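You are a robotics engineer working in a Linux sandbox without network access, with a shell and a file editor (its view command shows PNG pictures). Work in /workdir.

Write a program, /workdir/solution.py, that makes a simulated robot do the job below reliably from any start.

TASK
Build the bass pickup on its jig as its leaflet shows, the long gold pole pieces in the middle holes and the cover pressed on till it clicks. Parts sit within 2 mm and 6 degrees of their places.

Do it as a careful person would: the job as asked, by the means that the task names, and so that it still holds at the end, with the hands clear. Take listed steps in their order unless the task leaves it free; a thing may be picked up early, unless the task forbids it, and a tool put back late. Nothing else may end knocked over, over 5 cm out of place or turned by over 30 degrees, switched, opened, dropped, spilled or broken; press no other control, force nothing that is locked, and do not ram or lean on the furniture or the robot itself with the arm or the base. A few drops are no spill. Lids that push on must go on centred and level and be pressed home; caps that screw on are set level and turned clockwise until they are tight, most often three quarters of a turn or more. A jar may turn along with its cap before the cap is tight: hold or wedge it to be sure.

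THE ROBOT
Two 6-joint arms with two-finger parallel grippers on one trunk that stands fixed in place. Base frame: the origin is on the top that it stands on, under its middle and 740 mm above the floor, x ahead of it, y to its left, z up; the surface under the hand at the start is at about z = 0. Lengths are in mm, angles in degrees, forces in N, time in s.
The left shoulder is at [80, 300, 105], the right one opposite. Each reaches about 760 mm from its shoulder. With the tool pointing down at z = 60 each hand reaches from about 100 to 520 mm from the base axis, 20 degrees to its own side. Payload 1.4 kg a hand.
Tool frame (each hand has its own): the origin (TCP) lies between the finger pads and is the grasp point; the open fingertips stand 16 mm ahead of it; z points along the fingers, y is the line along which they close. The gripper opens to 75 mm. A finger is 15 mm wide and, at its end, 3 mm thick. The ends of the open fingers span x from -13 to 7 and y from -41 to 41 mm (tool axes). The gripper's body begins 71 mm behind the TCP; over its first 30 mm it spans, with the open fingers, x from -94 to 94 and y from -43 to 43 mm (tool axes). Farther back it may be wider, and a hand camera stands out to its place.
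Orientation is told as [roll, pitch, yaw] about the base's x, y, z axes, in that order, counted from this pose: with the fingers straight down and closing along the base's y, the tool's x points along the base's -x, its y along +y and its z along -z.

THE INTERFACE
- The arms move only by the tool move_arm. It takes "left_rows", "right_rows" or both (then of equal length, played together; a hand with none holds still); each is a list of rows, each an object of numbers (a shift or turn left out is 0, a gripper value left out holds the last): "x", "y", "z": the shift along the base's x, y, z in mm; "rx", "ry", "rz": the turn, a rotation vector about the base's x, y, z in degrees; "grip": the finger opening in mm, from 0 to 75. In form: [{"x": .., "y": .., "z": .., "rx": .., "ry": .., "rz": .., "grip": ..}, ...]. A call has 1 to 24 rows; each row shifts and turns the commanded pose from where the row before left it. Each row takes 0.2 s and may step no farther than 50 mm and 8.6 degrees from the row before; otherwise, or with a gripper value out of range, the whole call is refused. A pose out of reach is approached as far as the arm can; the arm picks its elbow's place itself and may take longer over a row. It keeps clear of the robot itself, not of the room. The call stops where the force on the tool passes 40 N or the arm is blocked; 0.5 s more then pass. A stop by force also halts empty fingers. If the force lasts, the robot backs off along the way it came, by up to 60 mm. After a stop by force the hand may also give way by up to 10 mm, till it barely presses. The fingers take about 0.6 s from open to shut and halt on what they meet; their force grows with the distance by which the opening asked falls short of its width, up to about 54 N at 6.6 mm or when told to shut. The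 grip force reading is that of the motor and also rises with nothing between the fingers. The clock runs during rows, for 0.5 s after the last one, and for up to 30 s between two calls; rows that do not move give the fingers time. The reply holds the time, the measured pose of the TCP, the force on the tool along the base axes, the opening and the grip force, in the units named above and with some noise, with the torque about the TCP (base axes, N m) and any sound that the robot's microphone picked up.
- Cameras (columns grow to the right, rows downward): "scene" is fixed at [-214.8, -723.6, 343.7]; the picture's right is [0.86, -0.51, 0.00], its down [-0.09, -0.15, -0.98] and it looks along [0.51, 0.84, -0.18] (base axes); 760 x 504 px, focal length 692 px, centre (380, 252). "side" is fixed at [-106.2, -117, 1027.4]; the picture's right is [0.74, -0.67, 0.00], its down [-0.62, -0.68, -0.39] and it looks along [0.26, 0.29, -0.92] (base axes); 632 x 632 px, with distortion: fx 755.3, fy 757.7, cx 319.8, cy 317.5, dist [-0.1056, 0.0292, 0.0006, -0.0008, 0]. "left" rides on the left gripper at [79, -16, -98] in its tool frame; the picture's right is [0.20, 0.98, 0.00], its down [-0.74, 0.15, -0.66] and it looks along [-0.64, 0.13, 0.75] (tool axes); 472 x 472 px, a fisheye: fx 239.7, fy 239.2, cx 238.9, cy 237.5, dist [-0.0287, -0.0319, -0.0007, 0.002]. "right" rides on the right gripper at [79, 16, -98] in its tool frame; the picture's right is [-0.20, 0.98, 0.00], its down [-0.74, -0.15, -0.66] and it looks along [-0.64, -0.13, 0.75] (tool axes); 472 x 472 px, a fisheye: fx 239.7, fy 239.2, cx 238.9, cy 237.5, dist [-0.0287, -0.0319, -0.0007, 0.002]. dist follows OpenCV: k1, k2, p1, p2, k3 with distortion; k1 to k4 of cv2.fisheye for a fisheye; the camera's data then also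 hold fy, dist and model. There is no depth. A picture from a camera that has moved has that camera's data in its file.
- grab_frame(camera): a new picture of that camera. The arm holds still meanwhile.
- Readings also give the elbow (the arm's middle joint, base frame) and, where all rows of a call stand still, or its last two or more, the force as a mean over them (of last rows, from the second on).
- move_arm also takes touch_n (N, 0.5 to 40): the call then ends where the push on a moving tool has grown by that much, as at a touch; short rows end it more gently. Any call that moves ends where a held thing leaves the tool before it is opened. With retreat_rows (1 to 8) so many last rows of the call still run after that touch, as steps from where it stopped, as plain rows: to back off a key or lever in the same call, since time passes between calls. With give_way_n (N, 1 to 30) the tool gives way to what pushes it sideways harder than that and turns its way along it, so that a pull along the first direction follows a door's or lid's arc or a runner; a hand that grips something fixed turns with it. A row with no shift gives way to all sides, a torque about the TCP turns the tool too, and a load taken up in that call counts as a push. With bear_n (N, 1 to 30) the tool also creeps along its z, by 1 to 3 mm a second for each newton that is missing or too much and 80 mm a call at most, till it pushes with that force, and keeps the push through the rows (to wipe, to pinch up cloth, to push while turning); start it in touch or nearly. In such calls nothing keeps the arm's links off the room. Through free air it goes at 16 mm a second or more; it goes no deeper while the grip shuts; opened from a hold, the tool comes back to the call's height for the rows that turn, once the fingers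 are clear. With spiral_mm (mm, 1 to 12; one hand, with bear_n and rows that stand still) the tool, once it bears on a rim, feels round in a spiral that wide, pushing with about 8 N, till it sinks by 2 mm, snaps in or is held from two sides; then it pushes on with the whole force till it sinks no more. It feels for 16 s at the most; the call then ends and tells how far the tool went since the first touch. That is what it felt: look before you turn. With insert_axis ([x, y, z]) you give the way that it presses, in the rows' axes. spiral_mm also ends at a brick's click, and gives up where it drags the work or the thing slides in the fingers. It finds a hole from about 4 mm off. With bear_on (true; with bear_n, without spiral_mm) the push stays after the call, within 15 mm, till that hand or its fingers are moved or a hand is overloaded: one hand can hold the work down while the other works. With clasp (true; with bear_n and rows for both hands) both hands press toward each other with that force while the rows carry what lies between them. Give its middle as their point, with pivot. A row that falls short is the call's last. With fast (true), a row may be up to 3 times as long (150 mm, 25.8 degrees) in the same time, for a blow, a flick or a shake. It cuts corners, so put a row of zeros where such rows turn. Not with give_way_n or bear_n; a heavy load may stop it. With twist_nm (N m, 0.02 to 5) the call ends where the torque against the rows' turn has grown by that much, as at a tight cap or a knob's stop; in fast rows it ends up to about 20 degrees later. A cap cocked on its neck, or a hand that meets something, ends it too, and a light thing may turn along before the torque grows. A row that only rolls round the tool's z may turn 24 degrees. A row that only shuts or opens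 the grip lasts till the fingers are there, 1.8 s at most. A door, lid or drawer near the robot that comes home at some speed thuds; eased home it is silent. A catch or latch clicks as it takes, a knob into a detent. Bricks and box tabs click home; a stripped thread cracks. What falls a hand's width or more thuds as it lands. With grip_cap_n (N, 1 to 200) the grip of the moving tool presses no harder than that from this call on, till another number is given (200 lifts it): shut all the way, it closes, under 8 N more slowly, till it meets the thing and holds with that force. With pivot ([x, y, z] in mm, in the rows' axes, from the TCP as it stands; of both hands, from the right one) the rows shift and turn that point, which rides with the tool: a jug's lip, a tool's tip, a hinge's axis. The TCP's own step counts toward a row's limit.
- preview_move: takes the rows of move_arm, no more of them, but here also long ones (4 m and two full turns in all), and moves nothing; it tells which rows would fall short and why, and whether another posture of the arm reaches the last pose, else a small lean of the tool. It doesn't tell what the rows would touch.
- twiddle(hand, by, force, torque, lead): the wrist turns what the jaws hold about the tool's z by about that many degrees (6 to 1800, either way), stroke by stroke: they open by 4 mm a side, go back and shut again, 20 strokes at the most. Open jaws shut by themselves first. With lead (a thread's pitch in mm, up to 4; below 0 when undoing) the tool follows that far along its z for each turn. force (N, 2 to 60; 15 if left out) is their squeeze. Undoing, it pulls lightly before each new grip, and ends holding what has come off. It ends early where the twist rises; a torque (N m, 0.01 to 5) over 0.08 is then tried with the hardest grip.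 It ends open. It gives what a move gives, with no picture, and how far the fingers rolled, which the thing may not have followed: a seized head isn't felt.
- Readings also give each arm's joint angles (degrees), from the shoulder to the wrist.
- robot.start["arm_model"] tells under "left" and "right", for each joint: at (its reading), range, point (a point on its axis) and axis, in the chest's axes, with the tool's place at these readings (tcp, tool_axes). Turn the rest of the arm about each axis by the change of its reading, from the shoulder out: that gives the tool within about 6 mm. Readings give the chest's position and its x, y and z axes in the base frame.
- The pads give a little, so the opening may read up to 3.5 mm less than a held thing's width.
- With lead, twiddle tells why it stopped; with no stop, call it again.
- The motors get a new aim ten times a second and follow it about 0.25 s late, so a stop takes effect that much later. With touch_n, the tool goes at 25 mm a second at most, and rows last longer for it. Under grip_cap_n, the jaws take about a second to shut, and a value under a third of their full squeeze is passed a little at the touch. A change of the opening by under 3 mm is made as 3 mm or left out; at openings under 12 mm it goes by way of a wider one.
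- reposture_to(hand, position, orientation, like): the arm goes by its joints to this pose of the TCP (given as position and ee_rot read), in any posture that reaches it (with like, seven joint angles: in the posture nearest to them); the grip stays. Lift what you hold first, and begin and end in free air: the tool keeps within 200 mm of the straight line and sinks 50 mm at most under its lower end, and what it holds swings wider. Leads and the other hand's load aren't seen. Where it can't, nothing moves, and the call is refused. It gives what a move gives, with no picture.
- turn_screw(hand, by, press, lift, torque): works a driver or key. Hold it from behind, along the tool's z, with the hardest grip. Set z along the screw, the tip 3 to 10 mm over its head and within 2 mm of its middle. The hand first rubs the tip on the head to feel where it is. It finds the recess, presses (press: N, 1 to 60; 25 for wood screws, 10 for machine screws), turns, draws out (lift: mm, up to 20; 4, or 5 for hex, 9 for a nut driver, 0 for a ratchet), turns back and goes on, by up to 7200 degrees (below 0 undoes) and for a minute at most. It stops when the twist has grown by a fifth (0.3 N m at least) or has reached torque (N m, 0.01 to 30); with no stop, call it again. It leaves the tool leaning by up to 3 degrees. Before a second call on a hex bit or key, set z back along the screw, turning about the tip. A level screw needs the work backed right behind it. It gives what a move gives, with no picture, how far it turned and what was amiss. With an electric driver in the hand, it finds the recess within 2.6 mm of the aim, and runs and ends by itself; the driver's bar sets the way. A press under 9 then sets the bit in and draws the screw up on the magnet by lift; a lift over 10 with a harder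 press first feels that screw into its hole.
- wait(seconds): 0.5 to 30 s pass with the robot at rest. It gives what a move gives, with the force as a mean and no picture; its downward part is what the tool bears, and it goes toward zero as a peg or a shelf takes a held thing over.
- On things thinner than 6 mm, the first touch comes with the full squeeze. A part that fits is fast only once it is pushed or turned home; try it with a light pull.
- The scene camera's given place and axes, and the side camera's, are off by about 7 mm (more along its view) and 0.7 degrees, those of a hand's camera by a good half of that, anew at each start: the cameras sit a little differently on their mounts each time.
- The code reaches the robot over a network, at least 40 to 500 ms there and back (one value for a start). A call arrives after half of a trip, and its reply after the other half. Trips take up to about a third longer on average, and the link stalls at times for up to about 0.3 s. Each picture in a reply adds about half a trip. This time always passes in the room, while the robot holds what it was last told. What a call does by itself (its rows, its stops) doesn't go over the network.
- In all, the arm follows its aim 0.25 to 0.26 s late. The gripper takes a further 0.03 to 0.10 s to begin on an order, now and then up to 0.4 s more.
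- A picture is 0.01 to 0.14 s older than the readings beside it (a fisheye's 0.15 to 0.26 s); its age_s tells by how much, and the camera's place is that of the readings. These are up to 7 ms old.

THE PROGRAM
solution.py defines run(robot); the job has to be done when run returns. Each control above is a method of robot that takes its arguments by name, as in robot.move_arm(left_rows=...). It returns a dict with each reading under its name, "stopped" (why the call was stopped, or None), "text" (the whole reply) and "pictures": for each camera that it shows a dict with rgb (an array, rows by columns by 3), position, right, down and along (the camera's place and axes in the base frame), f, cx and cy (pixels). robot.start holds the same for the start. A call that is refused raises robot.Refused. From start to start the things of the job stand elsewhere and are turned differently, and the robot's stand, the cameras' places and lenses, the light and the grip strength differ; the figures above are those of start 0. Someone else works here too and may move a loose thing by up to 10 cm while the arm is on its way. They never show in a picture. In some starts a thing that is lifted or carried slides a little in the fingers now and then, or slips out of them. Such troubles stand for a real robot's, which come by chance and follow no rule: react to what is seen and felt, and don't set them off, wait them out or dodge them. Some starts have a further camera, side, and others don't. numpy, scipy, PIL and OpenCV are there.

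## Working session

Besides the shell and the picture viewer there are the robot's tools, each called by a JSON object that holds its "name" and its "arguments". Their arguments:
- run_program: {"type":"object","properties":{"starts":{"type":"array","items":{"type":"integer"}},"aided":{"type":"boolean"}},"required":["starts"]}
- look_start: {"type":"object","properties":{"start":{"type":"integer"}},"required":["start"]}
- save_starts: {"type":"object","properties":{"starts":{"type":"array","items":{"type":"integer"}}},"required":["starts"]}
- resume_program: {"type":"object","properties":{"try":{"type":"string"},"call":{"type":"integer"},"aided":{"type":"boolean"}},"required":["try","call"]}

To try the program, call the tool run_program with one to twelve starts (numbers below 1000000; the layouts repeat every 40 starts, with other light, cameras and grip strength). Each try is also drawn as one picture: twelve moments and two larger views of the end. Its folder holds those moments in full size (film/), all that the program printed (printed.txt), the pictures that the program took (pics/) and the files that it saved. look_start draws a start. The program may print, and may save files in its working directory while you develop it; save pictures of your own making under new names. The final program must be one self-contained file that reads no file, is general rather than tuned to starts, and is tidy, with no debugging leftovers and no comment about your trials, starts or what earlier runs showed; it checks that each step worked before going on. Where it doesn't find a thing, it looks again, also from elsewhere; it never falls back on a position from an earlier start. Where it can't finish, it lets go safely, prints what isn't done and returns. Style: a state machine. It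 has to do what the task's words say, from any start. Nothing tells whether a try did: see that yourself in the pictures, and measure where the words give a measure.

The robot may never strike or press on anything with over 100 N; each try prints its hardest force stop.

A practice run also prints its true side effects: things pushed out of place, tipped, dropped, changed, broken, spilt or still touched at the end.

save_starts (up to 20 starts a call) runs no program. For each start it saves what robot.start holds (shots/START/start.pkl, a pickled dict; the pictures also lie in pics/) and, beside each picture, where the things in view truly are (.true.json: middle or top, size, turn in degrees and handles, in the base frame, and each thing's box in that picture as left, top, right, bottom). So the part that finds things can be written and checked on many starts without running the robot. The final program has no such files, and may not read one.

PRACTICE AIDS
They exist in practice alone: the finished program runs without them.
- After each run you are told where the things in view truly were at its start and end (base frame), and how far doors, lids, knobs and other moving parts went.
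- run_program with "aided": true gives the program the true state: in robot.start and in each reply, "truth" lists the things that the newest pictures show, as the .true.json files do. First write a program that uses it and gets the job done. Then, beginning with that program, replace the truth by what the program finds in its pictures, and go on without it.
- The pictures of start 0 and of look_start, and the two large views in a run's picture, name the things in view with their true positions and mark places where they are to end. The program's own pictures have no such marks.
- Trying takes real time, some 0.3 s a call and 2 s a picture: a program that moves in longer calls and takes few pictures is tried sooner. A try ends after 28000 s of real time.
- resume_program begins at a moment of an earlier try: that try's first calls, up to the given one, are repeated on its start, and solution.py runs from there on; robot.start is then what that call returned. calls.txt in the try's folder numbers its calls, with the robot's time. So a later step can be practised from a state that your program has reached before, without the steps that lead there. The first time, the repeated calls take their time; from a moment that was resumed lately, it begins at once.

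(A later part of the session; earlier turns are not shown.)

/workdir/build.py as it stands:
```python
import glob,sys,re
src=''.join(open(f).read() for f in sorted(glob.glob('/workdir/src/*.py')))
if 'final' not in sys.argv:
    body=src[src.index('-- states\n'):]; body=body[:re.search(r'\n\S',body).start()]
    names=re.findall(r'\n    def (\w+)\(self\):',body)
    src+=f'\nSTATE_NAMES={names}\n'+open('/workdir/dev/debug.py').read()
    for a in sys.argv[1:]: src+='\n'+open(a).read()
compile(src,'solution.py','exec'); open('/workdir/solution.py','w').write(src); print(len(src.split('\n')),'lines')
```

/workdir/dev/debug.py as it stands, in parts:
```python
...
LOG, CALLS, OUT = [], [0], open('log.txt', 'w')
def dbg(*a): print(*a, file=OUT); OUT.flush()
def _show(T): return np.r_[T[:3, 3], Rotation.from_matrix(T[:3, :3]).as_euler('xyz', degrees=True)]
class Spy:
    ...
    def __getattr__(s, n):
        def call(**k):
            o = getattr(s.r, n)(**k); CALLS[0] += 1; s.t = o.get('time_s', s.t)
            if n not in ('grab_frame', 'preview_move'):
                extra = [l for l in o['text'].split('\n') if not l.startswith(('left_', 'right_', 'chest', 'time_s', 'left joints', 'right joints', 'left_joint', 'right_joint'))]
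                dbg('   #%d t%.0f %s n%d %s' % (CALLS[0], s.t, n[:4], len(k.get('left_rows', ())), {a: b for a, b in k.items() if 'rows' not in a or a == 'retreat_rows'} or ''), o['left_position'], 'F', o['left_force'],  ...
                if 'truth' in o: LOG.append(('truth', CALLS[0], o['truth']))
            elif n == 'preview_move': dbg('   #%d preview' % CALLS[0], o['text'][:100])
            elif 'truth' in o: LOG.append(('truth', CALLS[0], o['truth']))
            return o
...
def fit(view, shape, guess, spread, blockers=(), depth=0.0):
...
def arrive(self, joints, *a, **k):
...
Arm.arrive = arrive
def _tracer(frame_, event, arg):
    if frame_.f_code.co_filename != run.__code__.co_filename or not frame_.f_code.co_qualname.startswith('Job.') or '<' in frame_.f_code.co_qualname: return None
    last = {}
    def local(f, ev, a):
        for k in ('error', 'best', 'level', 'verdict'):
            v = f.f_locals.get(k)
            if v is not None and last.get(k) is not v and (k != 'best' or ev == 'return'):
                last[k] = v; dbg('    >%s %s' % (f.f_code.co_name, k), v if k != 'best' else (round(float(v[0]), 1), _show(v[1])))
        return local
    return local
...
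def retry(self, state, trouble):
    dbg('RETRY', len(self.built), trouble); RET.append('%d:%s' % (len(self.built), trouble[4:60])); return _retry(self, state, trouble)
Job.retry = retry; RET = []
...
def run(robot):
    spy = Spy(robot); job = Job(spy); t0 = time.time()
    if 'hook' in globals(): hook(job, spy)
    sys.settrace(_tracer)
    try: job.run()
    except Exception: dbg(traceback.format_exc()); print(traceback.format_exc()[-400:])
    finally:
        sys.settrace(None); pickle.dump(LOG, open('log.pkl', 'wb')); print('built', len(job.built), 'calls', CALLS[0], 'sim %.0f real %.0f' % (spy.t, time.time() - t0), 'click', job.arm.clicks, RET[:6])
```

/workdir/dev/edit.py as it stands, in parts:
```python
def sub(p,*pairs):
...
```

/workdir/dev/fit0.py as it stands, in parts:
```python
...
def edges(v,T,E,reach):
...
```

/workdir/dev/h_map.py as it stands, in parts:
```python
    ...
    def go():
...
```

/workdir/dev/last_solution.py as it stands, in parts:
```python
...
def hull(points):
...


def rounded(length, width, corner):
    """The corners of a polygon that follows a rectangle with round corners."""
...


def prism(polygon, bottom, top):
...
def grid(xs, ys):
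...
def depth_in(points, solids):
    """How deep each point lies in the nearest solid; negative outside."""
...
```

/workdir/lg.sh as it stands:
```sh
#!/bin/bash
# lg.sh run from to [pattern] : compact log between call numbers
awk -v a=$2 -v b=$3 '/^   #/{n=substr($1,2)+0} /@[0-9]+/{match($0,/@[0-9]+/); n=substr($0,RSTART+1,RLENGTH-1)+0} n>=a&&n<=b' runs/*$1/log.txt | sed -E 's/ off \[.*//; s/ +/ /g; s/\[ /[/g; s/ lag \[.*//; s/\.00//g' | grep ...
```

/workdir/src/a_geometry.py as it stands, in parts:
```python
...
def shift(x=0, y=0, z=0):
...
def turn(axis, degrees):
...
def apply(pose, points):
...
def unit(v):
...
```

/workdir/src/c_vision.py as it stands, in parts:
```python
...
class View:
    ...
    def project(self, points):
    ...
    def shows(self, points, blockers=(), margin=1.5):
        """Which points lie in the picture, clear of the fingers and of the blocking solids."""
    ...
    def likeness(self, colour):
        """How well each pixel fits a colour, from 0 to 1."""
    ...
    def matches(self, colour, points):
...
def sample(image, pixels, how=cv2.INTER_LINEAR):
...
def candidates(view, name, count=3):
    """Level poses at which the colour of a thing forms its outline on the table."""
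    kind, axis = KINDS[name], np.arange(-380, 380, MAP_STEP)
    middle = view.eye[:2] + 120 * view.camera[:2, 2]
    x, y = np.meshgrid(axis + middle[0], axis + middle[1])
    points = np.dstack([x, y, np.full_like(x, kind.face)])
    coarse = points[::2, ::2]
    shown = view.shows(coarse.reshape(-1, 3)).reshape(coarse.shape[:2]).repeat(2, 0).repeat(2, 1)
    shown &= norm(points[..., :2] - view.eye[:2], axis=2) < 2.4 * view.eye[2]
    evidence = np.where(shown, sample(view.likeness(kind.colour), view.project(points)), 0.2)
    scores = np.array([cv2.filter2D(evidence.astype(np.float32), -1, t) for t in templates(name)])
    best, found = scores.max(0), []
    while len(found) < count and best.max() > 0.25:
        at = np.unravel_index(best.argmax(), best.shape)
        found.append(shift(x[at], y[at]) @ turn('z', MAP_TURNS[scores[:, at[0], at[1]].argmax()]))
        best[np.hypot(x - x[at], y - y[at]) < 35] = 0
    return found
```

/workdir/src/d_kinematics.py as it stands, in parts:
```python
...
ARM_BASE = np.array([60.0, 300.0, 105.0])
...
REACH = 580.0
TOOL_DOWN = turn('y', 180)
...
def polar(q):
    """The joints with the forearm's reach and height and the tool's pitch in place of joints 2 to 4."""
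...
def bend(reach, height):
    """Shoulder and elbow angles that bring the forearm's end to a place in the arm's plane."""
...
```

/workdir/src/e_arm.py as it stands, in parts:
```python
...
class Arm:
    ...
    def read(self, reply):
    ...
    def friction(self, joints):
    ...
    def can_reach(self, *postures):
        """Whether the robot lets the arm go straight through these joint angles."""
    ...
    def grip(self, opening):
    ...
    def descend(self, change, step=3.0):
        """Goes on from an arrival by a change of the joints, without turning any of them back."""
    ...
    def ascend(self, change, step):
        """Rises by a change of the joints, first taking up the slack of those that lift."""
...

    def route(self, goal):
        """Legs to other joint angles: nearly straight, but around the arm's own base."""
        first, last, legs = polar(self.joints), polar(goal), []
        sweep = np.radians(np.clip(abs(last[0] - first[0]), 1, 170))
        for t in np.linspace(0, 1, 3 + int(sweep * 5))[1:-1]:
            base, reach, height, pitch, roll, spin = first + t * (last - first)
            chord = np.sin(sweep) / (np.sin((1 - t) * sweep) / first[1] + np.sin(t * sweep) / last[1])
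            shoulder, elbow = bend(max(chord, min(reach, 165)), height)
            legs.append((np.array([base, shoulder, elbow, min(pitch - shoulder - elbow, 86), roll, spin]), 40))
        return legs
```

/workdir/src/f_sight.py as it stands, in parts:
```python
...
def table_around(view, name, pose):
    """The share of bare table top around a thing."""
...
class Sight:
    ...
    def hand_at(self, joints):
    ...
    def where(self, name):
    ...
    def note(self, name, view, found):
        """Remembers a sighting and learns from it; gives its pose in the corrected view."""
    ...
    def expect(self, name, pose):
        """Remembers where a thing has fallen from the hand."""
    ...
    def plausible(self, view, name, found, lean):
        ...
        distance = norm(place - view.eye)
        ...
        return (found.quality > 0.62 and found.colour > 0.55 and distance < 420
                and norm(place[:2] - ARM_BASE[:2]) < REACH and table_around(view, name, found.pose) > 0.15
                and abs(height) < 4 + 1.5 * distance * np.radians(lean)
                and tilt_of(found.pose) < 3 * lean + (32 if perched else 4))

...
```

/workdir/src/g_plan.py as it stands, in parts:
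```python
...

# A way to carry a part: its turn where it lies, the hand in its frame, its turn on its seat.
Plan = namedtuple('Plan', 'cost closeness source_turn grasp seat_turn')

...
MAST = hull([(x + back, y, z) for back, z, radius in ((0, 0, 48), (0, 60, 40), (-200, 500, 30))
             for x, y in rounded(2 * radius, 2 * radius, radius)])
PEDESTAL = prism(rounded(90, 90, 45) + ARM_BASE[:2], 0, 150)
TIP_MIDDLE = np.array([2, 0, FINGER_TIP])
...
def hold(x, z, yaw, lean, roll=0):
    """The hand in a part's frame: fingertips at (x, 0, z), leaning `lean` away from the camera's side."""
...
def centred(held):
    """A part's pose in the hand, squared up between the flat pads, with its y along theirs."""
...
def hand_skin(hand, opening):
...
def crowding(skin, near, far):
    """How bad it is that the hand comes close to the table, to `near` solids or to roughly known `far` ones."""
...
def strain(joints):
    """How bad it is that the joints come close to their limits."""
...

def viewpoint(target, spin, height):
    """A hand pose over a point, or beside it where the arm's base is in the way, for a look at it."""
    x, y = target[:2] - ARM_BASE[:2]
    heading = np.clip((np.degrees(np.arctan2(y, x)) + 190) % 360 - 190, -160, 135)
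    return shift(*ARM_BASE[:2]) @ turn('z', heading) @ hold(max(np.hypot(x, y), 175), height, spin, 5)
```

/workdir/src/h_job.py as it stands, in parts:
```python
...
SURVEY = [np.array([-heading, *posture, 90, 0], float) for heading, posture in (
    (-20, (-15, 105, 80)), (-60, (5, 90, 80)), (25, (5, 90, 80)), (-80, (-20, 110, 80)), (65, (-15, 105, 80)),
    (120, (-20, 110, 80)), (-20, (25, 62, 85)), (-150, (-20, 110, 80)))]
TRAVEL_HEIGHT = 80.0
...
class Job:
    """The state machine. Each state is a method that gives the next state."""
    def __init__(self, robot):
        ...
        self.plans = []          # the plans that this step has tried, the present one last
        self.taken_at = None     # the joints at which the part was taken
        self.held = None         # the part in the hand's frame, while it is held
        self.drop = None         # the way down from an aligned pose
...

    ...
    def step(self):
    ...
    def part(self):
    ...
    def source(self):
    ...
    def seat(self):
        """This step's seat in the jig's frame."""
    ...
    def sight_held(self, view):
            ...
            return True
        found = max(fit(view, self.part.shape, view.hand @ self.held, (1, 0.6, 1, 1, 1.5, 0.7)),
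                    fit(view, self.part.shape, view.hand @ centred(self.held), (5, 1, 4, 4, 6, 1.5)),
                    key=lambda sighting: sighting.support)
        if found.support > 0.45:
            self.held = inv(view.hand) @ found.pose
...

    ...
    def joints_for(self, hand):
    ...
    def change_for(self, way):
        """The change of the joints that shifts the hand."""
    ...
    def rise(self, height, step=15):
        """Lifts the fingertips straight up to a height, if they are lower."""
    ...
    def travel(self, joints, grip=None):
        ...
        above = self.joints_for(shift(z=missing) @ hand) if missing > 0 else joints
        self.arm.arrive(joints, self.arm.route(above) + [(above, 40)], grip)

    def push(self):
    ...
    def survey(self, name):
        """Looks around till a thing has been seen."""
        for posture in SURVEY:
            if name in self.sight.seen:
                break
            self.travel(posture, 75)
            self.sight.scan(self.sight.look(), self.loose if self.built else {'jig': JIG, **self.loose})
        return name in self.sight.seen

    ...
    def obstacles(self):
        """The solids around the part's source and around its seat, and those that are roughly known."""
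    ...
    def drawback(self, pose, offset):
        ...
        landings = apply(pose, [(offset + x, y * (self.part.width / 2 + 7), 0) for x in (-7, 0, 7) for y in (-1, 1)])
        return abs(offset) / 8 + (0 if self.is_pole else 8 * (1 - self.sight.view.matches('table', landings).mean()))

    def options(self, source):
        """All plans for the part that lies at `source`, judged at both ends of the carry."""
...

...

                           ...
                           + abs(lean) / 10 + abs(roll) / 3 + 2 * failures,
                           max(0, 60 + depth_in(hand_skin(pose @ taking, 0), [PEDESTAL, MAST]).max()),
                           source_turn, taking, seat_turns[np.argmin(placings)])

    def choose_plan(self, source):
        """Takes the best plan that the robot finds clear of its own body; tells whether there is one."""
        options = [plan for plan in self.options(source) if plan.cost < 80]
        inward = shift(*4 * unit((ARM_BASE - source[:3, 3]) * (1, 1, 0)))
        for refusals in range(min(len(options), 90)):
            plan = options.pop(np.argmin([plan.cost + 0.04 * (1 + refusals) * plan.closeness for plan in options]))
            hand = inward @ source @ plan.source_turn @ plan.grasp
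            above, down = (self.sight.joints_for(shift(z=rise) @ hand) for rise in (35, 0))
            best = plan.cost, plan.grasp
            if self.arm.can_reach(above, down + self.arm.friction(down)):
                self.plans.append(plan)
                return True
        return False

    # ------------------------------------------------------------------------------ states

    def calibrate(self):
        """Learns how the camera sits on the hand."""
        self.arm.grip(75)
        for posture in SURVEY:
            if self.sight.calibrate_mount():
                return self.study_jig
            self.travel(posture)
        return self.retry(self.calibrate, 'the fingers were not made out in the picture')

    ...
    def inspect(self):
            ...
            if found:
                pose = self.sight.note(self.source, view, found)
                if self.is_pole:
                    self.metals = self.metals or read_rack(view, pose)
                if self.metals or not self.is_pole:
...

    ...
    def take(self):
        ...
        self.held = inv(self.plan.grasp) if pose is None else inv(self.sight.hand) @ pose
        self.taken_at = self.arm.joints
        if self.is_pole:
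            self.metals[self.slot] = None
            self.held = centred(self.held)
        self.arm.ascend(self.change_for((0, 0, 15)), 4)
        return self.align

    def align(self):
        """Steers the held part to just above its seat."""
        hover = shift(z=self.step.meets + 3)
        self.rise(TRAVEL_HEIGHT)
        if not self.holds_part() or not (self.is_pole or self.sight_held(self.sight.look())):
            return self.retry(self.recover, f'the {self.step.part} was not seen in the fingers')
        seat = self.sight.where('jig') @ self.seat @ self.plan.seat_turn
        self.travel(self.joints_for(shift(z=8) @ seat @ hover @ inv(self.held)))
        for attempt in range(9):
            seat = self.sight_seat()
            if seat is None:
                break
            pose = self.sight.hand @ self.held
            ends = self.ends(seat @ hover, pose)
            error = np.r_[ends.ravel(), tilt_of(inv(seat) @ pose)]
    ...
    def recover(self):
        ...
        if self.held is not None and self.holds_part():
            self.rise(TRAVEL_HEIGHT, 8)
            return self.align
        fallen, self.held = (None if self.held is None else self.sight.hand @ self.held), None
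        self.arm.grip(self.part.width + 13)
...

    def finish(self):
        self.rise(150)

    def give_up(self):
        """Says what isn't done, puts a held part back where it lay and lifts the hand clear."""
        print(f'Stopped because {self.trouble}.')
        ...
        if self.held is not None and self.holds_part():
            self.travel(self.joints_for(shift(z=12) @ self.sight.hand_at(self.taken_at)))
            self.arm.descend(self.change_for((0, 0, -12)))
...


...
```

```bash
cd /workdir && cat > /tmp/e.py <<'E'
exec(open('/workdir/dev/edit.py').read())
sub('src/c_vision.py',
("    evidence = np.where(shown, sample(view.likeness(kind.colour), view.project(points)), 0.2)\n",
 "    contrast = view.likeness(kind.colour) - 0.5 * view.likeness('table')\n    evidence = np.where(shown, sample(contrast, view.project(points)), 0.2)\n"),
("best.max() > 0.25","best.max() > 0.45"))
sub('src/f_sight.py',
("and norm(place[:2] - ARM_BASE[:2]) < REACH and table_around(view, name, found.pose) > 0.15\n",
 "and norm(place[:2] - ARM_BASE[:2]) < REACH and norm(place[:2]) > 75\n                and table_around(view, name, found.pose) > 0.15\n"))
sub('src/e_arm.py',
(("    def route(self, goal):","        return legs\n"),'''    def route(self, goal, is_clear):
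        """Legs to other joint angles: nearly straight, but as far around the arm's base as `is_clear` asks."""
        first, last, legs = polar(self.joints), polar(goal), []
        sweep = np.radians(np.clip(abs(last[0] - first[0]), 1, 170))
        for t in np.linspace(0, 1, 3 + int(sweep * 5 + abs(last[5] - first[5]) / 40))[1:-1]:
            base, reach, height, pitch, roll, spin = first + t * (last - first)
            chord = np.sin(sweep) / (np.sin((1 - t) * sweep) / first[1] + np.sin(t * sweep) / last[1])
            for extra in range(0, 60, 5):
                shoulder, elbow = bend(max(chord, min(reach, 165)) + extra, height)
                joints = np.array([base, shoulder, elbow, min(pitch - shoulder - elbow, 86), roll, spin])
                if is_clear(joints):
                    break
            legs.append((joints, 40))
'''))
sub('src/g_plan.py',
("# A way to carry a part: its turn where it lies, the hand in its frame, its turn on its seat.\nPlan = namedtuple('Plan', 'cost closeness source_turn grasp seat_turn')",
 "# A way to carry a part: its turn where it lies, the hand in its frame, its turn on its seat.\nPlan = namedtuple('Plan', 'cost awkward source_turn grasp seat_turn')"),
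("PEDESTAL = prism(rounded(90, 90, 45) + ARM_BASE[:2], 0, 150)",
 "PEDESTAL = hull([(x, y, z) for z, radius in ((0, 42), (70, 56), (150, 56))\n                 for x, y in rounded(2 * radius, 2 * radius, radius) + ARM_BASE[:2]])"),
(("def viewpoint(","spin, 5)\n"),'''def viewpoint(target, spin, height):
    """A hand pose over a point, or beside it where the robot's body is in the way, for a look at it."""
    x, y = target[:2] - ARM_BASE[:2]
    heading = np.clip((np.degrees(np.arctan2(y, x)) + 190) % 360 - 190, -160, 135)
    poses = [shift(*ARM_BASE[:2]) @ turn('z', heading) @ hold(reach, height, spin, 5)
             for reach in np.linspace(max(np.hypot(x, y), 175), 150, 20)]
    return next((pose for pose in poses if depth_in(hand_skin(pose, 75), [MAST]).max() < -35), poses[-1])


def bare_spots(view):
    """Places in easy reach at which a picture shows room for a coil on the table."""
    room = np.c_[grid(range(-60, 61, 15), range(-36, 37, 12)), np.zeros(63)]
    spots = [shift(*ARM_BASE[:2]) @ turn('z', heading) @ shift(reach) @ turn('z', yaw)
             for heading in range(-150, 131, 10) for reach in (170, 195, 220) for yaw in (-45, 0, 45)]
    return [spot for spot in spots if norm(spot[:2, 3]) > 170 and view.shows(apply(spot, room)).all()
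            and view.matches('table', apply(spot, room)).min() > 0.5]
'''))
print(open('src/e_arm.py').read()[-300:]); print(open('src/g_plan.py').read()[-300:])
E
cat dev/edit.py; python /tmp/e.py
```

```text
def sub(p,*pairs):
    s=open(p).read()
    for a,b in pairs:
        if isinstance(a,tuple):
            i=s.index(a[0]); j=s.index(a[1],i) if a[1] else len(s); s=s[:i]+b+s[j:]
        else:
            assert s.count(a)==1,(p,a,s.count(a)); s=s.replace(a,b)
    open(p,'w').write(s)
   shoulder, elbow = bend(max(chord, min(reach, 165)) + extra, height)
                joints = np.array([base, shoulder, elbow, min(pitch - shoulder - elbow, 86), roll, spin])
                if is_clear(joints):
                    break
            legs.append((joints, 40))
        return legs



urn('z', yaw)
             for heading in range(-150, 131, 10) for reach in (170, 195, 220) for yaw in (-45, 0, 45)]
    return [spot for spot in spots if norm(spot[:2, 3]) > 170 and view.shows(apply(spot, room)).all()
            and view.matches('table', apply(spot, room)).min() > 0.5]
spin, 5)
```

```bash
cd /workdir && cat > /tmp/e.py <<'E'
exec(open('/workdir/dev/edit.py').read())
sub('src/g_plan.py',("> 0.5]\nspin, 5)\n","> 0.5]\n"))
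sub('src/h_job.py',
("        self.taken_at = None     # the joints at which the part was taken\n",
 "        self.overview = None     # the picture of the part and what lies around it\n        self.rest = None         # the hand's pose at which the held part can be set down\n"),
("        self.arm.arrive(joints, self.arm.route(above) + [(above, 40)], grip)\n",
 '''        self.arm.arrive(joints, self.arm.route(above, self.load_is_clear) + [(above, 40)], grip)

    def load_is_clear(self, joints):
        """Whether the held part keeps off the arm's own shoulder."""
        return self.held is None or depth_in(apply(self.sight.hand_at(joints) @ self.held, self.part.shape.edges[:, :3]),
                                             [PEDESTAL]).max() < -22

    def put_down(self):
        """Lowers the held part at its resting place till that bears it, and lets go."""
        self.travel(self.joints_for(shift(z=14) @ self.rest))
        unloaded = self.arm.support
        for _ in range(5):
            self.arm.descend(self.change_for((0, 0, -4)))
            if self.arm.support > unloaded + 3.5:
                break
        self.arm.grip(self.part.width + 13)
        pose, self.held = self.sight.hand @ self.held, None
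        return pose
'''),
("""        for posture in SURVEY:
            if name in self.sight.seen:
                break
            self.travel(posture, 75)
""","""        for posture in SURVEY:
            if name in self.sight.seen:
                break
            self.travel(posture + np.array([15, 0, 0, 0, 0, 45]) * (0, 1, -1)[self.setbacks % 3], 75)
"""),
("self.sight.view.matches('table', landings)","self.overview.matches('table', landings)"),
("""                           max(0, 60 + depth_in(hand_skin(pose @ taking, 0), [PEDESTAL, MAST]).max()),
                           source_turn,""","""                           'coil' in self.step.part and (roll != 0 or abs(offset) > 15),
                           source_turn,"""),
(("    def choose_plan(self, source):","    # ------------------------------------------------------------------------------ states"),
'''    def choose_plan(self, source):
        """Takes the best plan that the robot finds clear of its own body; tells whether there is one."""
        leeway = 4 * unit((ARM_BASE - source[:3, 3]) * (1, 1, 0))
        for plan in sorted((plan for plan in self.options(source) if plan.cost < 80), key=lambda plan: plan.cost):
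            hand = source @ plan.source_turn @ plan.grasp
            postures = [self.sight.joints_for(shift(*way) @ hand) for way in (leeway + (0, 0, 35), leeway, -leeway)]
            if self.arm.can_reach(postures[0], *(joints + self.arm.friction(joints) for joints in postures[1:])):
                self.plans.append(plan)
                return True
        return False

    def better_place(self):
        """The hand's pose that sets the held part down where it is easier to take, or None."""
        def effort(hand):
            joints = self.sight.joints_for(hand)
            return (strain(joints) + crowding(hand_skin(hand, self.part.width + 13), near, far)
                    + np.abs(joints - self.arm.joints) @ (0.1, 0, 0, 0, 0, 0.02))

        near, _, far = self.obstacles()
        hands = [spot @ turn('z', yaw) @ inv(self.held) for spot in bare_spots(self.overview) for yaw in (0, 180)]
        return next((hand for hand in sorted(hands, key=effort)
                     if effort(hand) < 20 and self.arm.can_reach(self.sight.joints_for(hand))), None)

'''),
("""                pose = self.sight.note(self.source, view, found)
                if self.is_pole:
                    self.metals =""","""                pose, self.overview = self.sight.note(self.source, view, found), view
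                if self.is_pole:
                    self.metals ="""),
("        self.taken_at = self.arm.joints\n","        self.rest = self.sight.hand\n"),
("""        self.arm.ascend(self.change_for((0, 0, 15)), 4)
        return self.align
""","""        self.arm.ascend(self.change_for((0, 0, 15)), 4)
        return self.relocate if self.plan.awkward and len(self.plans) < 3 else self.align

    def relocate(self):
        \"\"\"Moves a part that could only be taken askew or by its end to where it can be taken squarely.\"\"\"
        self.rise(TRAVEL_HEIGHT)
        place = self.better_place()
        if place is None:
            return self.align
        self.rest = place
        return self.set_down

    def set_down(self):
        \"\"\"Puts the held part on the table, to take it anew.\"\"\"
        self.sight.expect(self.step.part, self.put_down())
        return self.inspect
"""),
("""            self.rise(TRAVEL_HEIGHT, 8)
            return self.align
""","""            self.rise(TRAVEL_HEIGHT, 8)
            return self.align if self.is_pole or self.setbacks % 3 else self.set_down
"""),
(("            self.travel(self.joints_for(shift(z=12) @ self.sight.hand_at(self.taken_at)))","        self.rise(150)\n\n\ndef run"),"            self.put_down()\n"),
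("""        found = max(fit(view, self.part.shape, view.hand @ self.held, (1, 0.6, 1, 1, 1.5, 0.7)),
                    fit(view, self.part.shape, view.hand @ centred(self.held), (5, 1, 4, 4, 6, 1.5)),
                    key=lambda sighting: sighting.support)
""","""        found = fit(view, self.part.shape, view.hand @ self.held, (1, 0.6, 1, 1, 1.5, 0.7))
        slid = fit(view, self.part.shape, view.hand @ centred(self.held), (5, 1, 4, 3, 6, 1.5))
        found = slid if slid.support > found.support + 0.06 else found
"""),
)
sub('dev/debug.py',("def _tracer(",'''_choose = Job.choose_plan
def choose_plan(self, source):
    n = CALLS[0]; r = _choose(self, source); dbg('    >plan after', CALLS[0] - n, r and ('cost %.1f' % self.plan.cost, self.plan.awkward, apply(self.plan.grasp, TIP_MIDDLE).round(), _show(self.plan.grasp @ TOOL_DOWN)[3:].round())); return r
Job.choose_plan = choose_plan
def _tracer('''),
("elif n == 'preview_move': dbg('   #%d preview' % CALLS[0], o['text'][:100])","elif n == 'preview_move': pass"),
("dbg('RETRY', len(self.built), trouble); RET.append('%d:%s' % (len(self.built), trouble[4:60]))","dbg('RETRY', len(self.built), trouble); RET.append('%d:%s' % (len(self.built), trouble[-22:]))"),
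("RET[:6])","RET[:8])"))
E
python /tmp/e.py && python build.py
```

```text
1497 lines
```

{"name": "run_program", "arguments": {"starts": [0,29,39,18,70,57]}}

```text
start 0: the program ran to its end; ended at 628 s after 367 calls; force stops 0; side effects: none; picture: runs/022_start0/film.png
truly, at the start (base frame, mm): brass baseplate middle [267.0, 250.0, 17.0], turned -100.0 degrees; black coil middle [-38.0, 326.0, 8.0], turned 81.0 degrees; cream coil middle [212.0, 416.0, 8.0], turned 102.0 degrees; short silver pole piece middle [141.0, 38.0, 16.0], turned -102.0 degrees; long gold pole piece middle [228.0, 62.0, 17.0], turned -102.0 degrees; long gold pole piece middle [111.0, 87.0, 17.0], turned -102.0 degrees; short silver pole piece middle [180.0, 29.0, 16.0], turned -102.0 degrees; short silver pole piece middle [189.0, 70.0, 16.0], turned -102.0 degrees; long gold pole piece middle [102.0, 46.0, 17.0], turned -102.0 degrees; long gold pole piece middle [219.0, 21.0, 17.0], turned -102.0 degrees; short silver pole piece middle [150.0, 79.0, 16.0], turned -102.0 degrees; blue pickup cover middle [309.0, 201.0, 9.0], turned -98.0 degrees; knurled cap nut middle [451.0, -195.0, 8.0], turned -90.0 degrees; white pickguard middle [381.0, -148.0, 16.0], turned -90.0 degrees; cream pickup ring middle [285.0, -192.0, 18.0], turned -90.0 degrees; bass pickup leaflet middle [487.0, 228.0, 133.0], turned -84.0 degrees
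truly, at the end (base frame, mm): brass baseplate middle [160.0, 210.0, 35.0], turned 90.0 degrees; black coil middle [148.0, 211.0, 39.0], turned -90.0 degrees; cream coil middle [173.0, 211.0, 39.0], turned -90.0 degrees; short silver pole piece middle [148.0, 182.0, 40.0], turned -30.0 degrees; long gold pole piece middle [173.0, 220.0, 42.0], turned -45.0 degrees; long gold pole piece middle [148.0, 220.0, 42.0], turned -30.0 degrees; short silver pole piece middle [173.0, 182.0, 40.0], turned -121.0 degrees; short silver pole piece middle [173.0, 239.0, 40.0], turned -135.0 degrees; long gold pole piece middle [148.0, 201.0, 42.0], turned -60.0 degrees; long gold pole piece middle [172.0, 201.0, 42.0], turned -45.0 degrees; short silver pole piece middle [148.0, 239.0, 40.0], turned -30.0 degrees; blue pickup cover middle [160.0, 210.0, 40.0], turned -90.0 degrees; knurled cap nut middle [451.0, -195.0, 8.0], turned -90.0 degrees; white pickguard middle [381.0, -148.0, 16.0], turned -90.0 degrees; cream pickup ring middle [285.0, -192.0, 18.0], turned -90.0 degrees; ribbed parts board middle [330.0, -150.0, 7.0], turned -90.0 degrees
built 12 calls 367 sim 628 real 575 click 1 []

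start 29: the program ran to its end; ended at 893 s after 429 calls; force stops 0; side effects: none; picture: runs/022_start29/film.png
truly, at the start (base frame, mm): brass baseplate middle [223.0, 338.0, 7.0], turned 1.0 degrees; black coil middle [278.0, 432.0, 8.0], turned 118.0 degrees; cream coil middle [-61.0, 319.0, 8.0], turned -47.0 degrees; short silver pole piece middle [180.0, 3.0, 16.0], turned -62.0 degrees; long gold pole piece middle [231.0, 78.0, 17.0], turned -62.0 degrees; long gold pole piece middle [125.0, 21.0, 17.0], turned -62.0 degrees; short silver pole piece middle [215.0, 22.0, 16.0], turned -62.0 degrees; short silver pole piece middle [195.0, 59.0, 16.0], turned -62.0 degrees; long gold pole piece middle [145.0, -16.0, 17.0], turned -62.0 degrees; long gold pole piece middle [250.0, 41.0, 17.0], turned -62.0 degrees; short silver pole piece middle [160.0, 40.0, 16.0], turned -62.0 degrees; blue pickup cover middle [274.0, 199.0, 9.0], turned -88.0 degrees; knurled cap nut middle [451.0, -195.0, 8.0], turned -90.0 degrees; white pickguard middle [381.0, -148.0, 16.0], turned -90.0 degrees; cream pickup ring middle [285.0, -192.0, 18.0], turned -90.0 degrees; bass pickup leaflet middle [481.0, 204.0, 133.0], turned -81.0 degrees
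truly, at the end (base frame, mm): brass baseplate middle [160.0, 210.0, 35.0], turned -90.0 degrees; black coil middle [148.0, 211.0, 39.0], turned 90.0 degrees; cream coil middle [172.0, 211.0, 39.0], turned 90.0 degrees; short silver pole piece middle [172.0, 239.0, 40.0], turned -76.0 degrees; long gold pole piece middle [148.0, 201.0, 42.0], turned -1.0 degrees; long gold pole piece middle [172.0, 201.0, 42.0], turned 13.0 degrees; short silver pole piece middle [148.0, 239.0, 40.0], turned 45.0 degrees; short silver pole piece middle [148.0, 182.0, 40.0], turned 0.0 degrees; long gold pole piece middle [172.0, 220.0, 42.0], turned 15.0 degrees; long gold pole piece middle [148.0, 220.0, 42.0], turned 1.0 degrees; short silver pole piece middle [172.0, 182.0, 40.0], turned -75.0 degrees; blue pickup cover middle [160.0, 210.0, 40.0], turned -91.0 degrees; knurled cap nut middle [451.0, -195.0, 8.0], turned -90.0 degrees; white pickguard middle [381.0, -148.0, 16.0], turned -90.0 degrees; cream pickup ring middle [285.0, -192.0, 18.0], turned -90.0 degrees; ribbed parts board middle [330.0, -150.0, 7.0], turned -90.0 degrees
built 12 calls 429 sim 893 real 726 click 1 ['1:where it had been seen', '3:where it had been seen', '9:old pole did not go in']

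start 39: the program ran to its end; ended at 684 s after 372 calls; force stops 0; side effects: none; picture: runs/022_start39/film.png
truly, at the start (base frame, mm): brass baseplate middle [274.0, 436.0, 7.0], turned -18.0 degrees; black coil middle [-52.0, 303.0, 8.0], turned -1.0 degrees; cream coil middle [32.0, 155.0, 8.0], turned -56.0 degrees; short silver pole piece middle [183.0, -8.0, 16.0], turned -63.0 degrees; long gold pole piece middle [235.0, 67.0, 17.0], turned -63.0 degrees; long gold pole piece middle [128.0, 11.0, 17.0], turned -63.0 degrees; short silver pole piece middle [219.0, 11.0, 16.0], turned -63.0 degrees; short silver pole piece middle [199.0, 48.0, 16.0], turned -63.0 degrees; long gold pole piece middle [148.0, -26.0, 17.0], turned -63.0 degrees; long gold pole piece middle [254.0, 29.0, 17.0], turned -63.0 degrees; short silver pole piece middle [164.0, 30.0, 16.0], turned -63.0 degrees; blue pickup cover middle [247.0, 208.0, 9.0], turned -90.0 degrees; knurled cap nut middle [451.0, -195.0, 8.0], turned -90.0 degrees; white pickguard middle [381.0, -148.0, 16.0], turned -90.0 degrees; bass pickup leaflet middle [479.0, 207.0, 133.0], turned -84.0 degrees; cream pickup ring middle [285.0, -192.0, 18.0], turned -90.0 degrees
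truly, at the end (base frame, mm): brass baseplate middle [160.0, 211.0, 35.0], turned 90.0 degrees; black coil middle [148.0, 211.0, 39.0], turned 90.0 degrees; cream coil middle [172.0, 211.0, 39.0], turned -90.0 degrees; short silver pole piece middle [172.0, 239.0, 40.0], turned -90.0 degrees; long gold pole piece middle [148.0, 201.0, 42.0], turned -14.0 degrees; long gold pole piece middle [172.0, 201.0, 42.0], turned 15.0 degrees; short silver pole piece middle [148.0, 239.0, 40.0], turned -45.0 degrees; short silver pole piece middle [148.0, 182.0, 40.0], turned 1.0 degrees; long gold pole piece middle [172.0, 220.0, 42.0], turned 14.0 degrees; long gold pole piece middle [148.0, 220.0, 42.0], turned -13.0 degrees; short silver pole piece middle [172.0, 182.0, 40.0], turned -90.0 degrees; blue pickup cover middle [160.0, 211.0, 40.0], turned -90.0 degrees; knurled cap nut middle [451.0, -195.0, 8.0], turned -90.0 degrees; white pickguard middle [381.0, -148.0, 16.0], turned -90.0 degrees; cream pickup ring middle [285.0, -192.0, 18.0], turned -90.0 degrees; ribbed parts board middle [330.0, -150.0, 7.0], turned -90.0 degrees
built 12 calls 372 sim 684 real 585 click 1 ['7:old pole did not go in']

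start 18: the program ran to its end; ended at 683 s after 9576 calls; force stops 0; side effects: none; picture: runs/022_start18/film.png
truly, at the start (base frame, mm): brass baseplate middle [274.0, 219.0, 23.0], turned 50.0 degrees; black coil middle [300.0, 246.0, 8.0], turned -60.0 degrees; cream coil middle [52.0, 138.0, 8.0], turned -171.0 degrees; short silver pole piece middle [169.0, -76.0, 16.0], turned -122.0 degrees; long gold pole piece middle [260.0, -83.0, 17.0], turned -122.0 degrees; long gold pole piece middle [158.0, -19.0, 17.0], turned -122.0 degrees; short silver pole piece middle [203.0, -97.0, 16.0], turned -122.0 degrees; short silver pole piece middle [226.0, -61.0, 16.0], turned -122.0 degrees; long gold pole piece middle [135.0, -55.0, 17.0], turned -122.0 degrees; long gold pole piece middle [237.0, -118.0, 17.0], turned -122.0 degrees; short silver pole piece middle [192.0, -40.0, 16.0], turned -122.0 degrees; blue pickup cover middle [318.0, 99.0, 9.0], turned -81.0 degrees; white pickguard middle [431.0, -248.0, 16.0], turned -90.0 degrees; cream pickup ring middle [335.0, -292.0, 18.0], turned -90.0 degrees; ribbed parts board middle [380.0, -250.0, 7.0], turned -90.0 degrees; cream pickup ring middle [335.0, -208.0, 18.0], turned -90.0 degrees
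truly, at the end (base frame, mm): brass baseplate middle [210.0, 110.0, 35.0], turned -90.0 degrees; black coil middle [300.0, 246.0, 8.0], turned -60.0 degrees; cream coil middle [52.0, 138.0, 8.0], turned -171.0 degrees; short silver pole piece middle [169.0, -76.0, 16.0], turned -122.0 degrees; long gold pole piece middle [260.0, -83.0, 17.0], turned -122.0 degrees; long gold pole piece middle [158.0, -19.0, 17.0], turned -122.0 degrees; short silver pole piece middle [203.0, -97.0, 16.0], turned -122.0 degrees; short silver pole piece middle [226.0, -61.0, 16.0], turned -122.0 degrees; long gold pole piece middle [135.0, -55.0, 17.0], turned -122.0 degrees; long gold pole piece middle [237.0, -118.0, 17.0], turned -122.0 degrees; short silver pole piece middle [192.0, -40.0, 16.0], turned -122.0 degrees; blue pickup cover middle [318.0, 99.0, 9.0], turned -81.0 degrees; white pickguard middle [431.0, -248.0, 16.0], turned -90.0 degrees; cream pickup ring middle [335.0, -292.0, 18.0], turned -90.0 degrees; ribbed parts board middle [380.0, -250.0, 7.0], turned -90.0 degrees; cream pickup ring middle [335.0, -208.0, 18.0], turned -90.0 degrees
Stopped because no grasp on the cream coil was in reach.
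Not done: cream coil, black coil, silver pole, silver pole, silver pole, silver pole, gold pole, gold pole, gold pole, gold pole, cover
built 1 calls 9576 sim 683 real 2097 click 0 ['1:ream coil was in reach', '1:ream coil was in reach', '1:ream coil was in reach', '1:ream coil was in reach', '1:ream coil was in reach', '1:ream coil was in reach', '1:ream coil was in reach', '1:ream coil was in reach']

start 70: the program ran to its end; ended at 562 s after 342 calls; force stops 0; side effects: none; picture: runs/022_start70/film.png
truly, at the start (base frame, mm): brass baseplate middle [372.0, 304.0, 7.0], turned -167.0 degrees; black coil middle [141.0, 183.0, 8.0], turned 9.0 degrees; cream coil middle [147.0, 291.0, 8.0], turned -102.0 degrees; short silver pole piece middle [176.0, -108.0, 16.0], turned -88.0 degrees; long gold pole piece middle [255.0, -63.0, 17.0], turned -88.0 degrees; long gold pole piece middle [135.0, -68.0, 17.0], turned -88.0 degrees; short silver pole piece middle [216.0, -107.0, 16.0], turned -88.0 degrees; short silver pole piece middle [215.0, -65.0, 16.0], turned -88.0 degrees; long gold pole piece middle [136.0, -109.0, 17.0], turned -88.0 degrees; long gold pole piece middle [256.0, -105.0, 17.0], turned -88.0 degrees; short silver pole piece middle [175.0, -66.0, 16.0], turned -88.0 degrees; blue pickup cover middle [384.0, 16.0, 9.0], turned -67.0 degrees; cream pickup ring middle [385.0, -292.0, 18.0], turned -90.0 degrees; ribbed parts board middle [430.0, -250.0, 7.0], turned -90.0 degrees; cream pickup ring middle [385.0, -208.0, 18.0], turned -90.0 degrees; white pickguard middle [481.0, -248.0, 16.0], turned -90.0 degrees
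truly, at the end (base frame, mm): brass baseplate middle [260.0, 110.0, 35.0], turned 90.0 degrees; black coil middle [247.0, 110.0, 39.0], turned -90.0 degrees; cream coil middle [272.0, 111.0, 39.0], turned 90.0 degrees; short silver pole piece middle [272.0, 139.0, 40.0], turned -14.0 degrees; long gold pole piece middle [247.0, 101.0, 42.0], turned -120.0 degrees; long gold pole piece middle [272.0, 101.0, 42.0], turned -15.0 degrees; short silver pole piece middle [247.0, 139.0, 40.0], turned -15.0 degrees; short silver pole piece middle [247.0, 82.0, 40.0], turned -106.0 degrees; long gold pole piece middle [272.0, 120.0, 42.0], turned -14.0 degrees; long gold pole piece middle [247.0, 120.0, 42.0], turned -120.0 degrees; short silver pole piece middle [271.0, 82.0, 40.0], turned -14.0 degrees; blue pickup cover middle [260.0, 110.0, 40.0], turned -90.0 degrees; cream pickup ring middle [385.0, -292.0, 18.0], turned -90.0 degrees; ribbed parts board middle [430.0, -250.0, 7.0], turned -90.0 degrees; cream pickup ring middle [385.0, -208.0, 18.0], turned -90.0 degrees; white pickguard middle [481.0, -248.0, 16.0], turned -90.0 degrees
built 12 calls 342 sim 562 real 515 click 1 ['0: now the measured one)', '3:ver pole did not go in']

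start 57: the program ran to its end; ended at 848 s after 519 calls; force stops 0; side effects: none; picture: runs/022_start57/film.png
truly, at the start (base frame, mm): brass baseplate middle [158.0, 106.0, 19.0], turned 164.0 degrees; black coil middle [155.0, 301.0, 8.0], turned 81.0 degrees; cream coil middle [168.0, 151.0, 8.0], turned 115.0 degrees; short silver pole piece middle [289.0, -82.0, 16.0], turned -84.0 degrees; long gold pole piece middle [364.0, -32.0, 17.0], turned -84.0 degrees; long gold pole piece middle [245.0, -45.0, 17.0], turned -84.0 degrees; short silver pole piece middle [329.0, -78.0, 16.0], turned -84.0 degrees; short silver pole piece middle [324.0, -36.0, 16.0], turned -84.0 degrees; long gold pole piece middle [250.0, -87.0, 17.0], turned -84.0 degrees; long gold pole piece middle [369.0, -74.0, 17.0], turned -84.0 degrees; short silver pole piece middle [285.0, -41.0, 16.0], turned -84.0 degrees; blue pickup cover middle [349.0, 179.0, 9.0], turned -81.0 degrees; cream pickup ring middle [385.0, -292.0, 18.0], turned -90.0 degrees; ribbed parts board middle [430.0, -250.0, 7.0], turned -90.0 degrees; cream pickup ring middle [385.0, -208.0, 18.0], turned -90.0 degrees; white pickguard middle [481.0, -248.0, 16.0], turned -90.0 degrees
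truly, at the end (base frame, mm): brass baseplate middle [260.0, 111.0, 35.0], turned 90.0 degrees; black coil middle [248.0, 111.0, 39.0], turned -90.0 degrees; cream coil middle [272.0, 110.0, 39.0], turned 90.0 degrees; short silver pole piece middle [272.0, 139.0, 40.0], turned -30.0 degrees; long gold pole piece middle [248.0, 101.0, 42.0], turned -101.0 degrees; long gold pole piece middle [272.0, 101.0, 42.0], turned -14.0 degrees; short silver pole piece middle [248.0, 139.0, 40.0], turned -34.0 degrees; short silver pole piece middle [248.0, 82.0, 40.0], turned -126.0 degrees; long gold pole piece middle [272.0, 120.0, 42.0], turned -76.0 degrees; long gold pole piece middle [248.0, 120.0, 42.0], turned -101.0 degrees; short silver pole piece middle [272.0, 82.0, 40.0], turned -120.0 degrees; blue pickup cover middle [260.0, 111.0, 40.0], turned -91.0 degrees; cream pickup ring middle [385.0, -292.0, 18.0], turned -90.0 degrees; ribbed parts board middle [430.0, -250.0, 7.0], turned -90.0 degrees; cream pickup ring middle [385.0, -208.0, 18.0], turned -90.0 degrees; white pickguard middle [481.0, -248.0, 16.0], turned -90.0 degrees
built 12 calls 519 sim 847 real 746 click 1 ['0:get over the baseplate', '0:baseplate was in reach', '0:where it had been seen', '0: now the measured one)', '0: now the measured one)', '2:ack coil did not go in', '2:ack coil did not go in', '2:ack coil did not go in']
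```

```bash
cd /workdir && grep -l "leant\|hardest" runs/02[02]_*/log.txt; for s in 70 57; do grep "stopped in row" runs/022_start$s/log.txt | grep -v RETRY | sed -E 's/the commanded pose is now the measured one//g' | cut -c1-260; done; grep -c "out of reach" runs/022_*/log.txt; grep ">plan" runs/022_*/log.txt | grep -v "after 1 ('cost [0-9]\.[0-9]', False" | sed -E 's/array//g; s/\.00//g; s/ +/ /g; s/runs.022_//; s/.log.txt//' | uniq -c | cut -c1-120; ./lg.sh 022_start57 1 75 "STATE|RETRY|detect.*base|error|arrive|sight_source" | cut -c1-110
```

```text
runs/020_start39/log.txt
   #23 t54 move n7  [376.0, 305.4, 87.9] F [-0.6, 0.0, -0.7] g 0.0 38.8 stopped in row 6 (left hand): the held thing left the tool;  stopped in row 6 (left hand): the held thing left the tool; 
   #51 t117 move n7  [78.9, 76.9, 36.0] F [-0.5, 0.2, -0.5] g 0.0 41.3 stopped in row 7 (left hand): the held thing left the tool;  stopped in row 7 (left hand): the held thing left the tool; 
   #67 t149 move n7  [77.6, 76.3, 36.1] F [0.1, 0.6, 0.6] g 0.0 29.3 stopped in row 7 (left hand): the held thing left the tool;  stopped in row 7 (left hand): the held thing left the tool; 
runs/022_start0/log.txt:0
runs/022_start18/log.txt:0
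runs/022_start29/log.txt:0
runs/022_start39/log.txt:0
runs/022_start57/log.txt:2
runs/022_start70/log.txt:1
      1 start0: >plan after 10 ('cost 18.2', False, ([ 10, 0, 11]), ([ 0, 20, 0]))
      1 start0: >plan after 4 ('cost 1.6', False, ([ 0, 0, 14]), ([ 0, -0, 0]))
      1 start0: >plan after 1 ('cost 10.5', False, ([ 0, 0, 11]), ([ 0, 20, 0]))
      1 start18: >plan after 947 False
      1 start18: >plan after 951 False
      3 start18: >plan after 953 False
      1 start18: >plan after 951 False
      2 start18: >plan after 952 False
      1 start18: >plan after 955 False
      1 start18: >plan after 953 False
      1 start29: >plan after 1 ('cost 16.6', True, ([ 30, 0, 10]), ([ 17, 19, 6]))
      1 start29: >plan after 1 ('cost 13.9', True, ([ 0, 0, 11]), ([ 9, 20, 3]))
      1 start29: >plan after 1 ('cost 14.4', True, ([ 0, 0, 11]), ([ 9, 20, 3]))
      1 start39: >plan after 1 ('cost 27.7', True, ([ 30, 0, 10]), ([-16, 10, -3]))
      1 start39: >plan after 3 ('cost 17.8', False, ([ 0, 0, 11]), ([ 0, 15, 0]))
      1 start57: >plan after 6 False
      1 start57: >plan after 25 ('cost 12.2', True, ([ 10, 0, 11]), ([ 25, 14, 6]))
      1 start57: >plan after 35 ('cost 12.0', True, ([ 20, 0, 11]), ([ 17, 14, 4]))
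      1 start70: >plan after 14 ('cost 12.5', True, ([ 30, 0, 10]), ([ 17, 19, 6]))
      1 start70: >plan after 1 ('cost 8.2', True, ([ 0, 0, 10]), ([16, -0, -0]))
STATE study_jig 0
 arrive q [20 -15 105 80 90 0] miss [-0.60 0.52 -0.09 -0.03 -0.25 -0.30]
 detect@5 baseplate [148.89 106.51 14.28 -13.28 5.75 162.71] sup 0.93 col 1 seen 1 d287
 arrive q [51 2 106 67 87 -54] miss [-0.04 0.05 0.07 0.19 -0.10 0.01]
 detect@7 baseplate [147.65 105.08 12.73 -12.77 6.31 162.80] sup 0.79 col 1 seen 0.93 d232
 arrive q [46 4 103 65 91 1] miss [0.50 -0.06 0.18 -0.22 0.81 0.20]
 detect@9 baseplate [147.42 106.33 12.35 -13.09 6.64 162.98] sup 0.96 col 1 seen 0.95 d192
 arrive q [40 2 106 67 95 55] miss [0.21 0.03 -0.05 0.09 0.22 0.20]
STATE search 0
STATE inspect 0
 arrive q [65 -8 115 65 90 1] miss [0.07 0.27 -0.17 0.19 -0.15 -0.05]
 detect@14 baseplate [148.24 107.37 14.46 -13.37 6.46 162.98] sup 0.83 col 0.97 seen 1 d204
STATE approach 0
 arrive q [58 9 112 66 96 44] miss [0.12 -0.33 0.19 0.07 0.34 0.40]
 fit@17 sight_source d [-8.90 2.59 -0.54 0.84 -0.21 -0.63] sup 0.19 col 0.05 seen 0.96
RETRY 0 the fingers did not get over the baseplate
STATE inspect 0
 arrive q [65 -8 115 65 90 1] miss [-0.39 0.34 -0.21 0.16 -0.50 -0.46]
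 arrive q [58 -12 118 68 95 63] miss [0.41 0.05 -0.15 0.16 0.61 -0.06]
 detect@22 baseplate [241.21 -162.06 31.39 -15.67 -11.48 163.02] sup 0.63 col 0.81 seen 0.97 d349
STATE approach 0
RETRY 0 no grasp on the baseplate was in reach
STATE inspect 0
 arrive q [69 52 31 76 90 1] miss [-0.17 1.38 -0.47 0.83 -0.22 0.18]
 arrive q [65 51 34 81 94 67] miss [0.70 4.25 -5.61 3.32 1.97 0.63]
RETRY 0 the baseplate was not where it had been seen
STATE search 0
 arrive q [20 -15 105 80 90 0] miss [-1.44 0.67 -5.68 4.55 -2.79 -1.03]
 detect@37 baseplate [74.09 95.84 -0.30 -1.17 -0.45 155.97] sup 1 col 0.61 seen 0.55 d331
STATE inspect 0
 arrive q [86 -10 117 65 91 1] miss [-0.62 0.14 0.06 -0.11 -0.11 -0.52]
 detect@39 baseplate [73.24 90.23 4.58 1.24 0.06 156.11] sup 0.94 col 0.95 seen 1 d213
STATE approach 0
 arrive q [76 -5 129 53 91 53] miss [0.58 0.11 -0.07 0.59 0.34 0.04]
 fit@43 sight_source d [1.18 0.38 -0.21 -0.07 -0.17 -0.14] sup 0.91 col 0.91 seen 1
 >approach error [-1.36 -1.45 9.84 1.57 0.06 -0.40]
 arrive q [76 -5 131 50 90 53] miss [-0.19 -0.62 0.07 -0.19 -0.11 -0.01]
 fit@45 sight_source d [0.59 0.14 0.26 0.08 0.02 -0.07] sup 0.94 col 0.90 seen 1
 >approach error [1.71 0.73 1.46 -0.56 0.36 0.24]
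 arrive q [76 -5 131 50 90 53] miss [-0.03 0.36 -0.15 -0.05 0.20 0.33]
 fit@47 sight_source d [0.11 -0.16 -0.41 0.23 0.04 0.10] sup 0.94 col 0.93 seen 1
 >approach error [1.05 0.59 -0.36 0.47 0.02 0.26]
STATE take 0
 fit@50 sight_source d [0.11 1.76 0.21 0.09 0.03 0.17] sup 0.95 col 0.91 seen 0.89
RETRY 0 the arm was stopped (stopped in row 7 (left hand): the held thing left the tool; the commanded pose is
STATE recover 0
STATE search 0
STATE inspect 0
 arrive q [87 -9 115 66 90 1] miss [-0.15 0.08 0.23 0.24 0.10 0.09]
 detect@55 baseplate [75.45 89.12 -0.08 -0.54 -0.17 -23.36] sup 0.94 col 0.95 seen 1 d217
STATE approach 0
 arrive q [76 -5 128 53 90 53] miss [0.45 0.31 0.04 0.04 0.72 0.36]
 fit@59 sight_source d [-2.29 -0.59 0.28 0.05 0.32 -0.34] sup 0.95 col 0.91 seen 1
 >approach error [2.07 -1.35 10.16 1.17 0.38 0.24]
 arrive q [76 -4 131 50 90 53] miss [0.22 -0.07 -0.40 0.01 -0.13 -0.03]
 fit@61 sight_source d [-0.43 -0.26 0 0.06 0.12 -0.01] sup 0.91 col 0.92 seen 1
 >approach error [0.86 2.27 1.74 -0.51 0.30 -0.24]
 arrive q [76 -4 131 50 90 53] miss [-0.15 -0.01 0.19 0.17 0.03 0.33]
 fit@63 sight_source d [0.14 0.23 -0.06 0.05 -0.06 0.02] sup 0.94 col 0.91 seen 1
 >approach error [-0.68 -1.33 -0.53 0.25 -0.25 0.46]
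STATE take 0
 fit@66 sight_source d [-0.25 0.30 -0.24 0.05 0.06 0.01] sup 0.91 col 0.88 seen 0.89
RETRY 0 the arm was stopped (stopped in row 7 (left hand): the held thing left the tool; the commanded pose is
STATE recover 0
STATE search 0
STATE inspect 0
 arrive q [86 -9 115 65 90 1] miss [-0.41 0 0.29 0.01 -0.01 -0.21]
 detect@71 baseplate [77.26 88.41 1.07 0.49 0.06 -23.24] sup 0.85 col 0.95 seen 1 d216
STATE approach 0
 arrive q [70 3 123 58 83 47] miss [0.28 0.07 -0.29 0.33 0.17 0.22]
 fit@75 sight_source d [-3.66 -0.18 -0.95 -0.36 0.33 -0.38] sup 0.94 col 0.64 seen 1
 >approach error [0.80 0.20 13.30 0.06 0.41 0.30]
```

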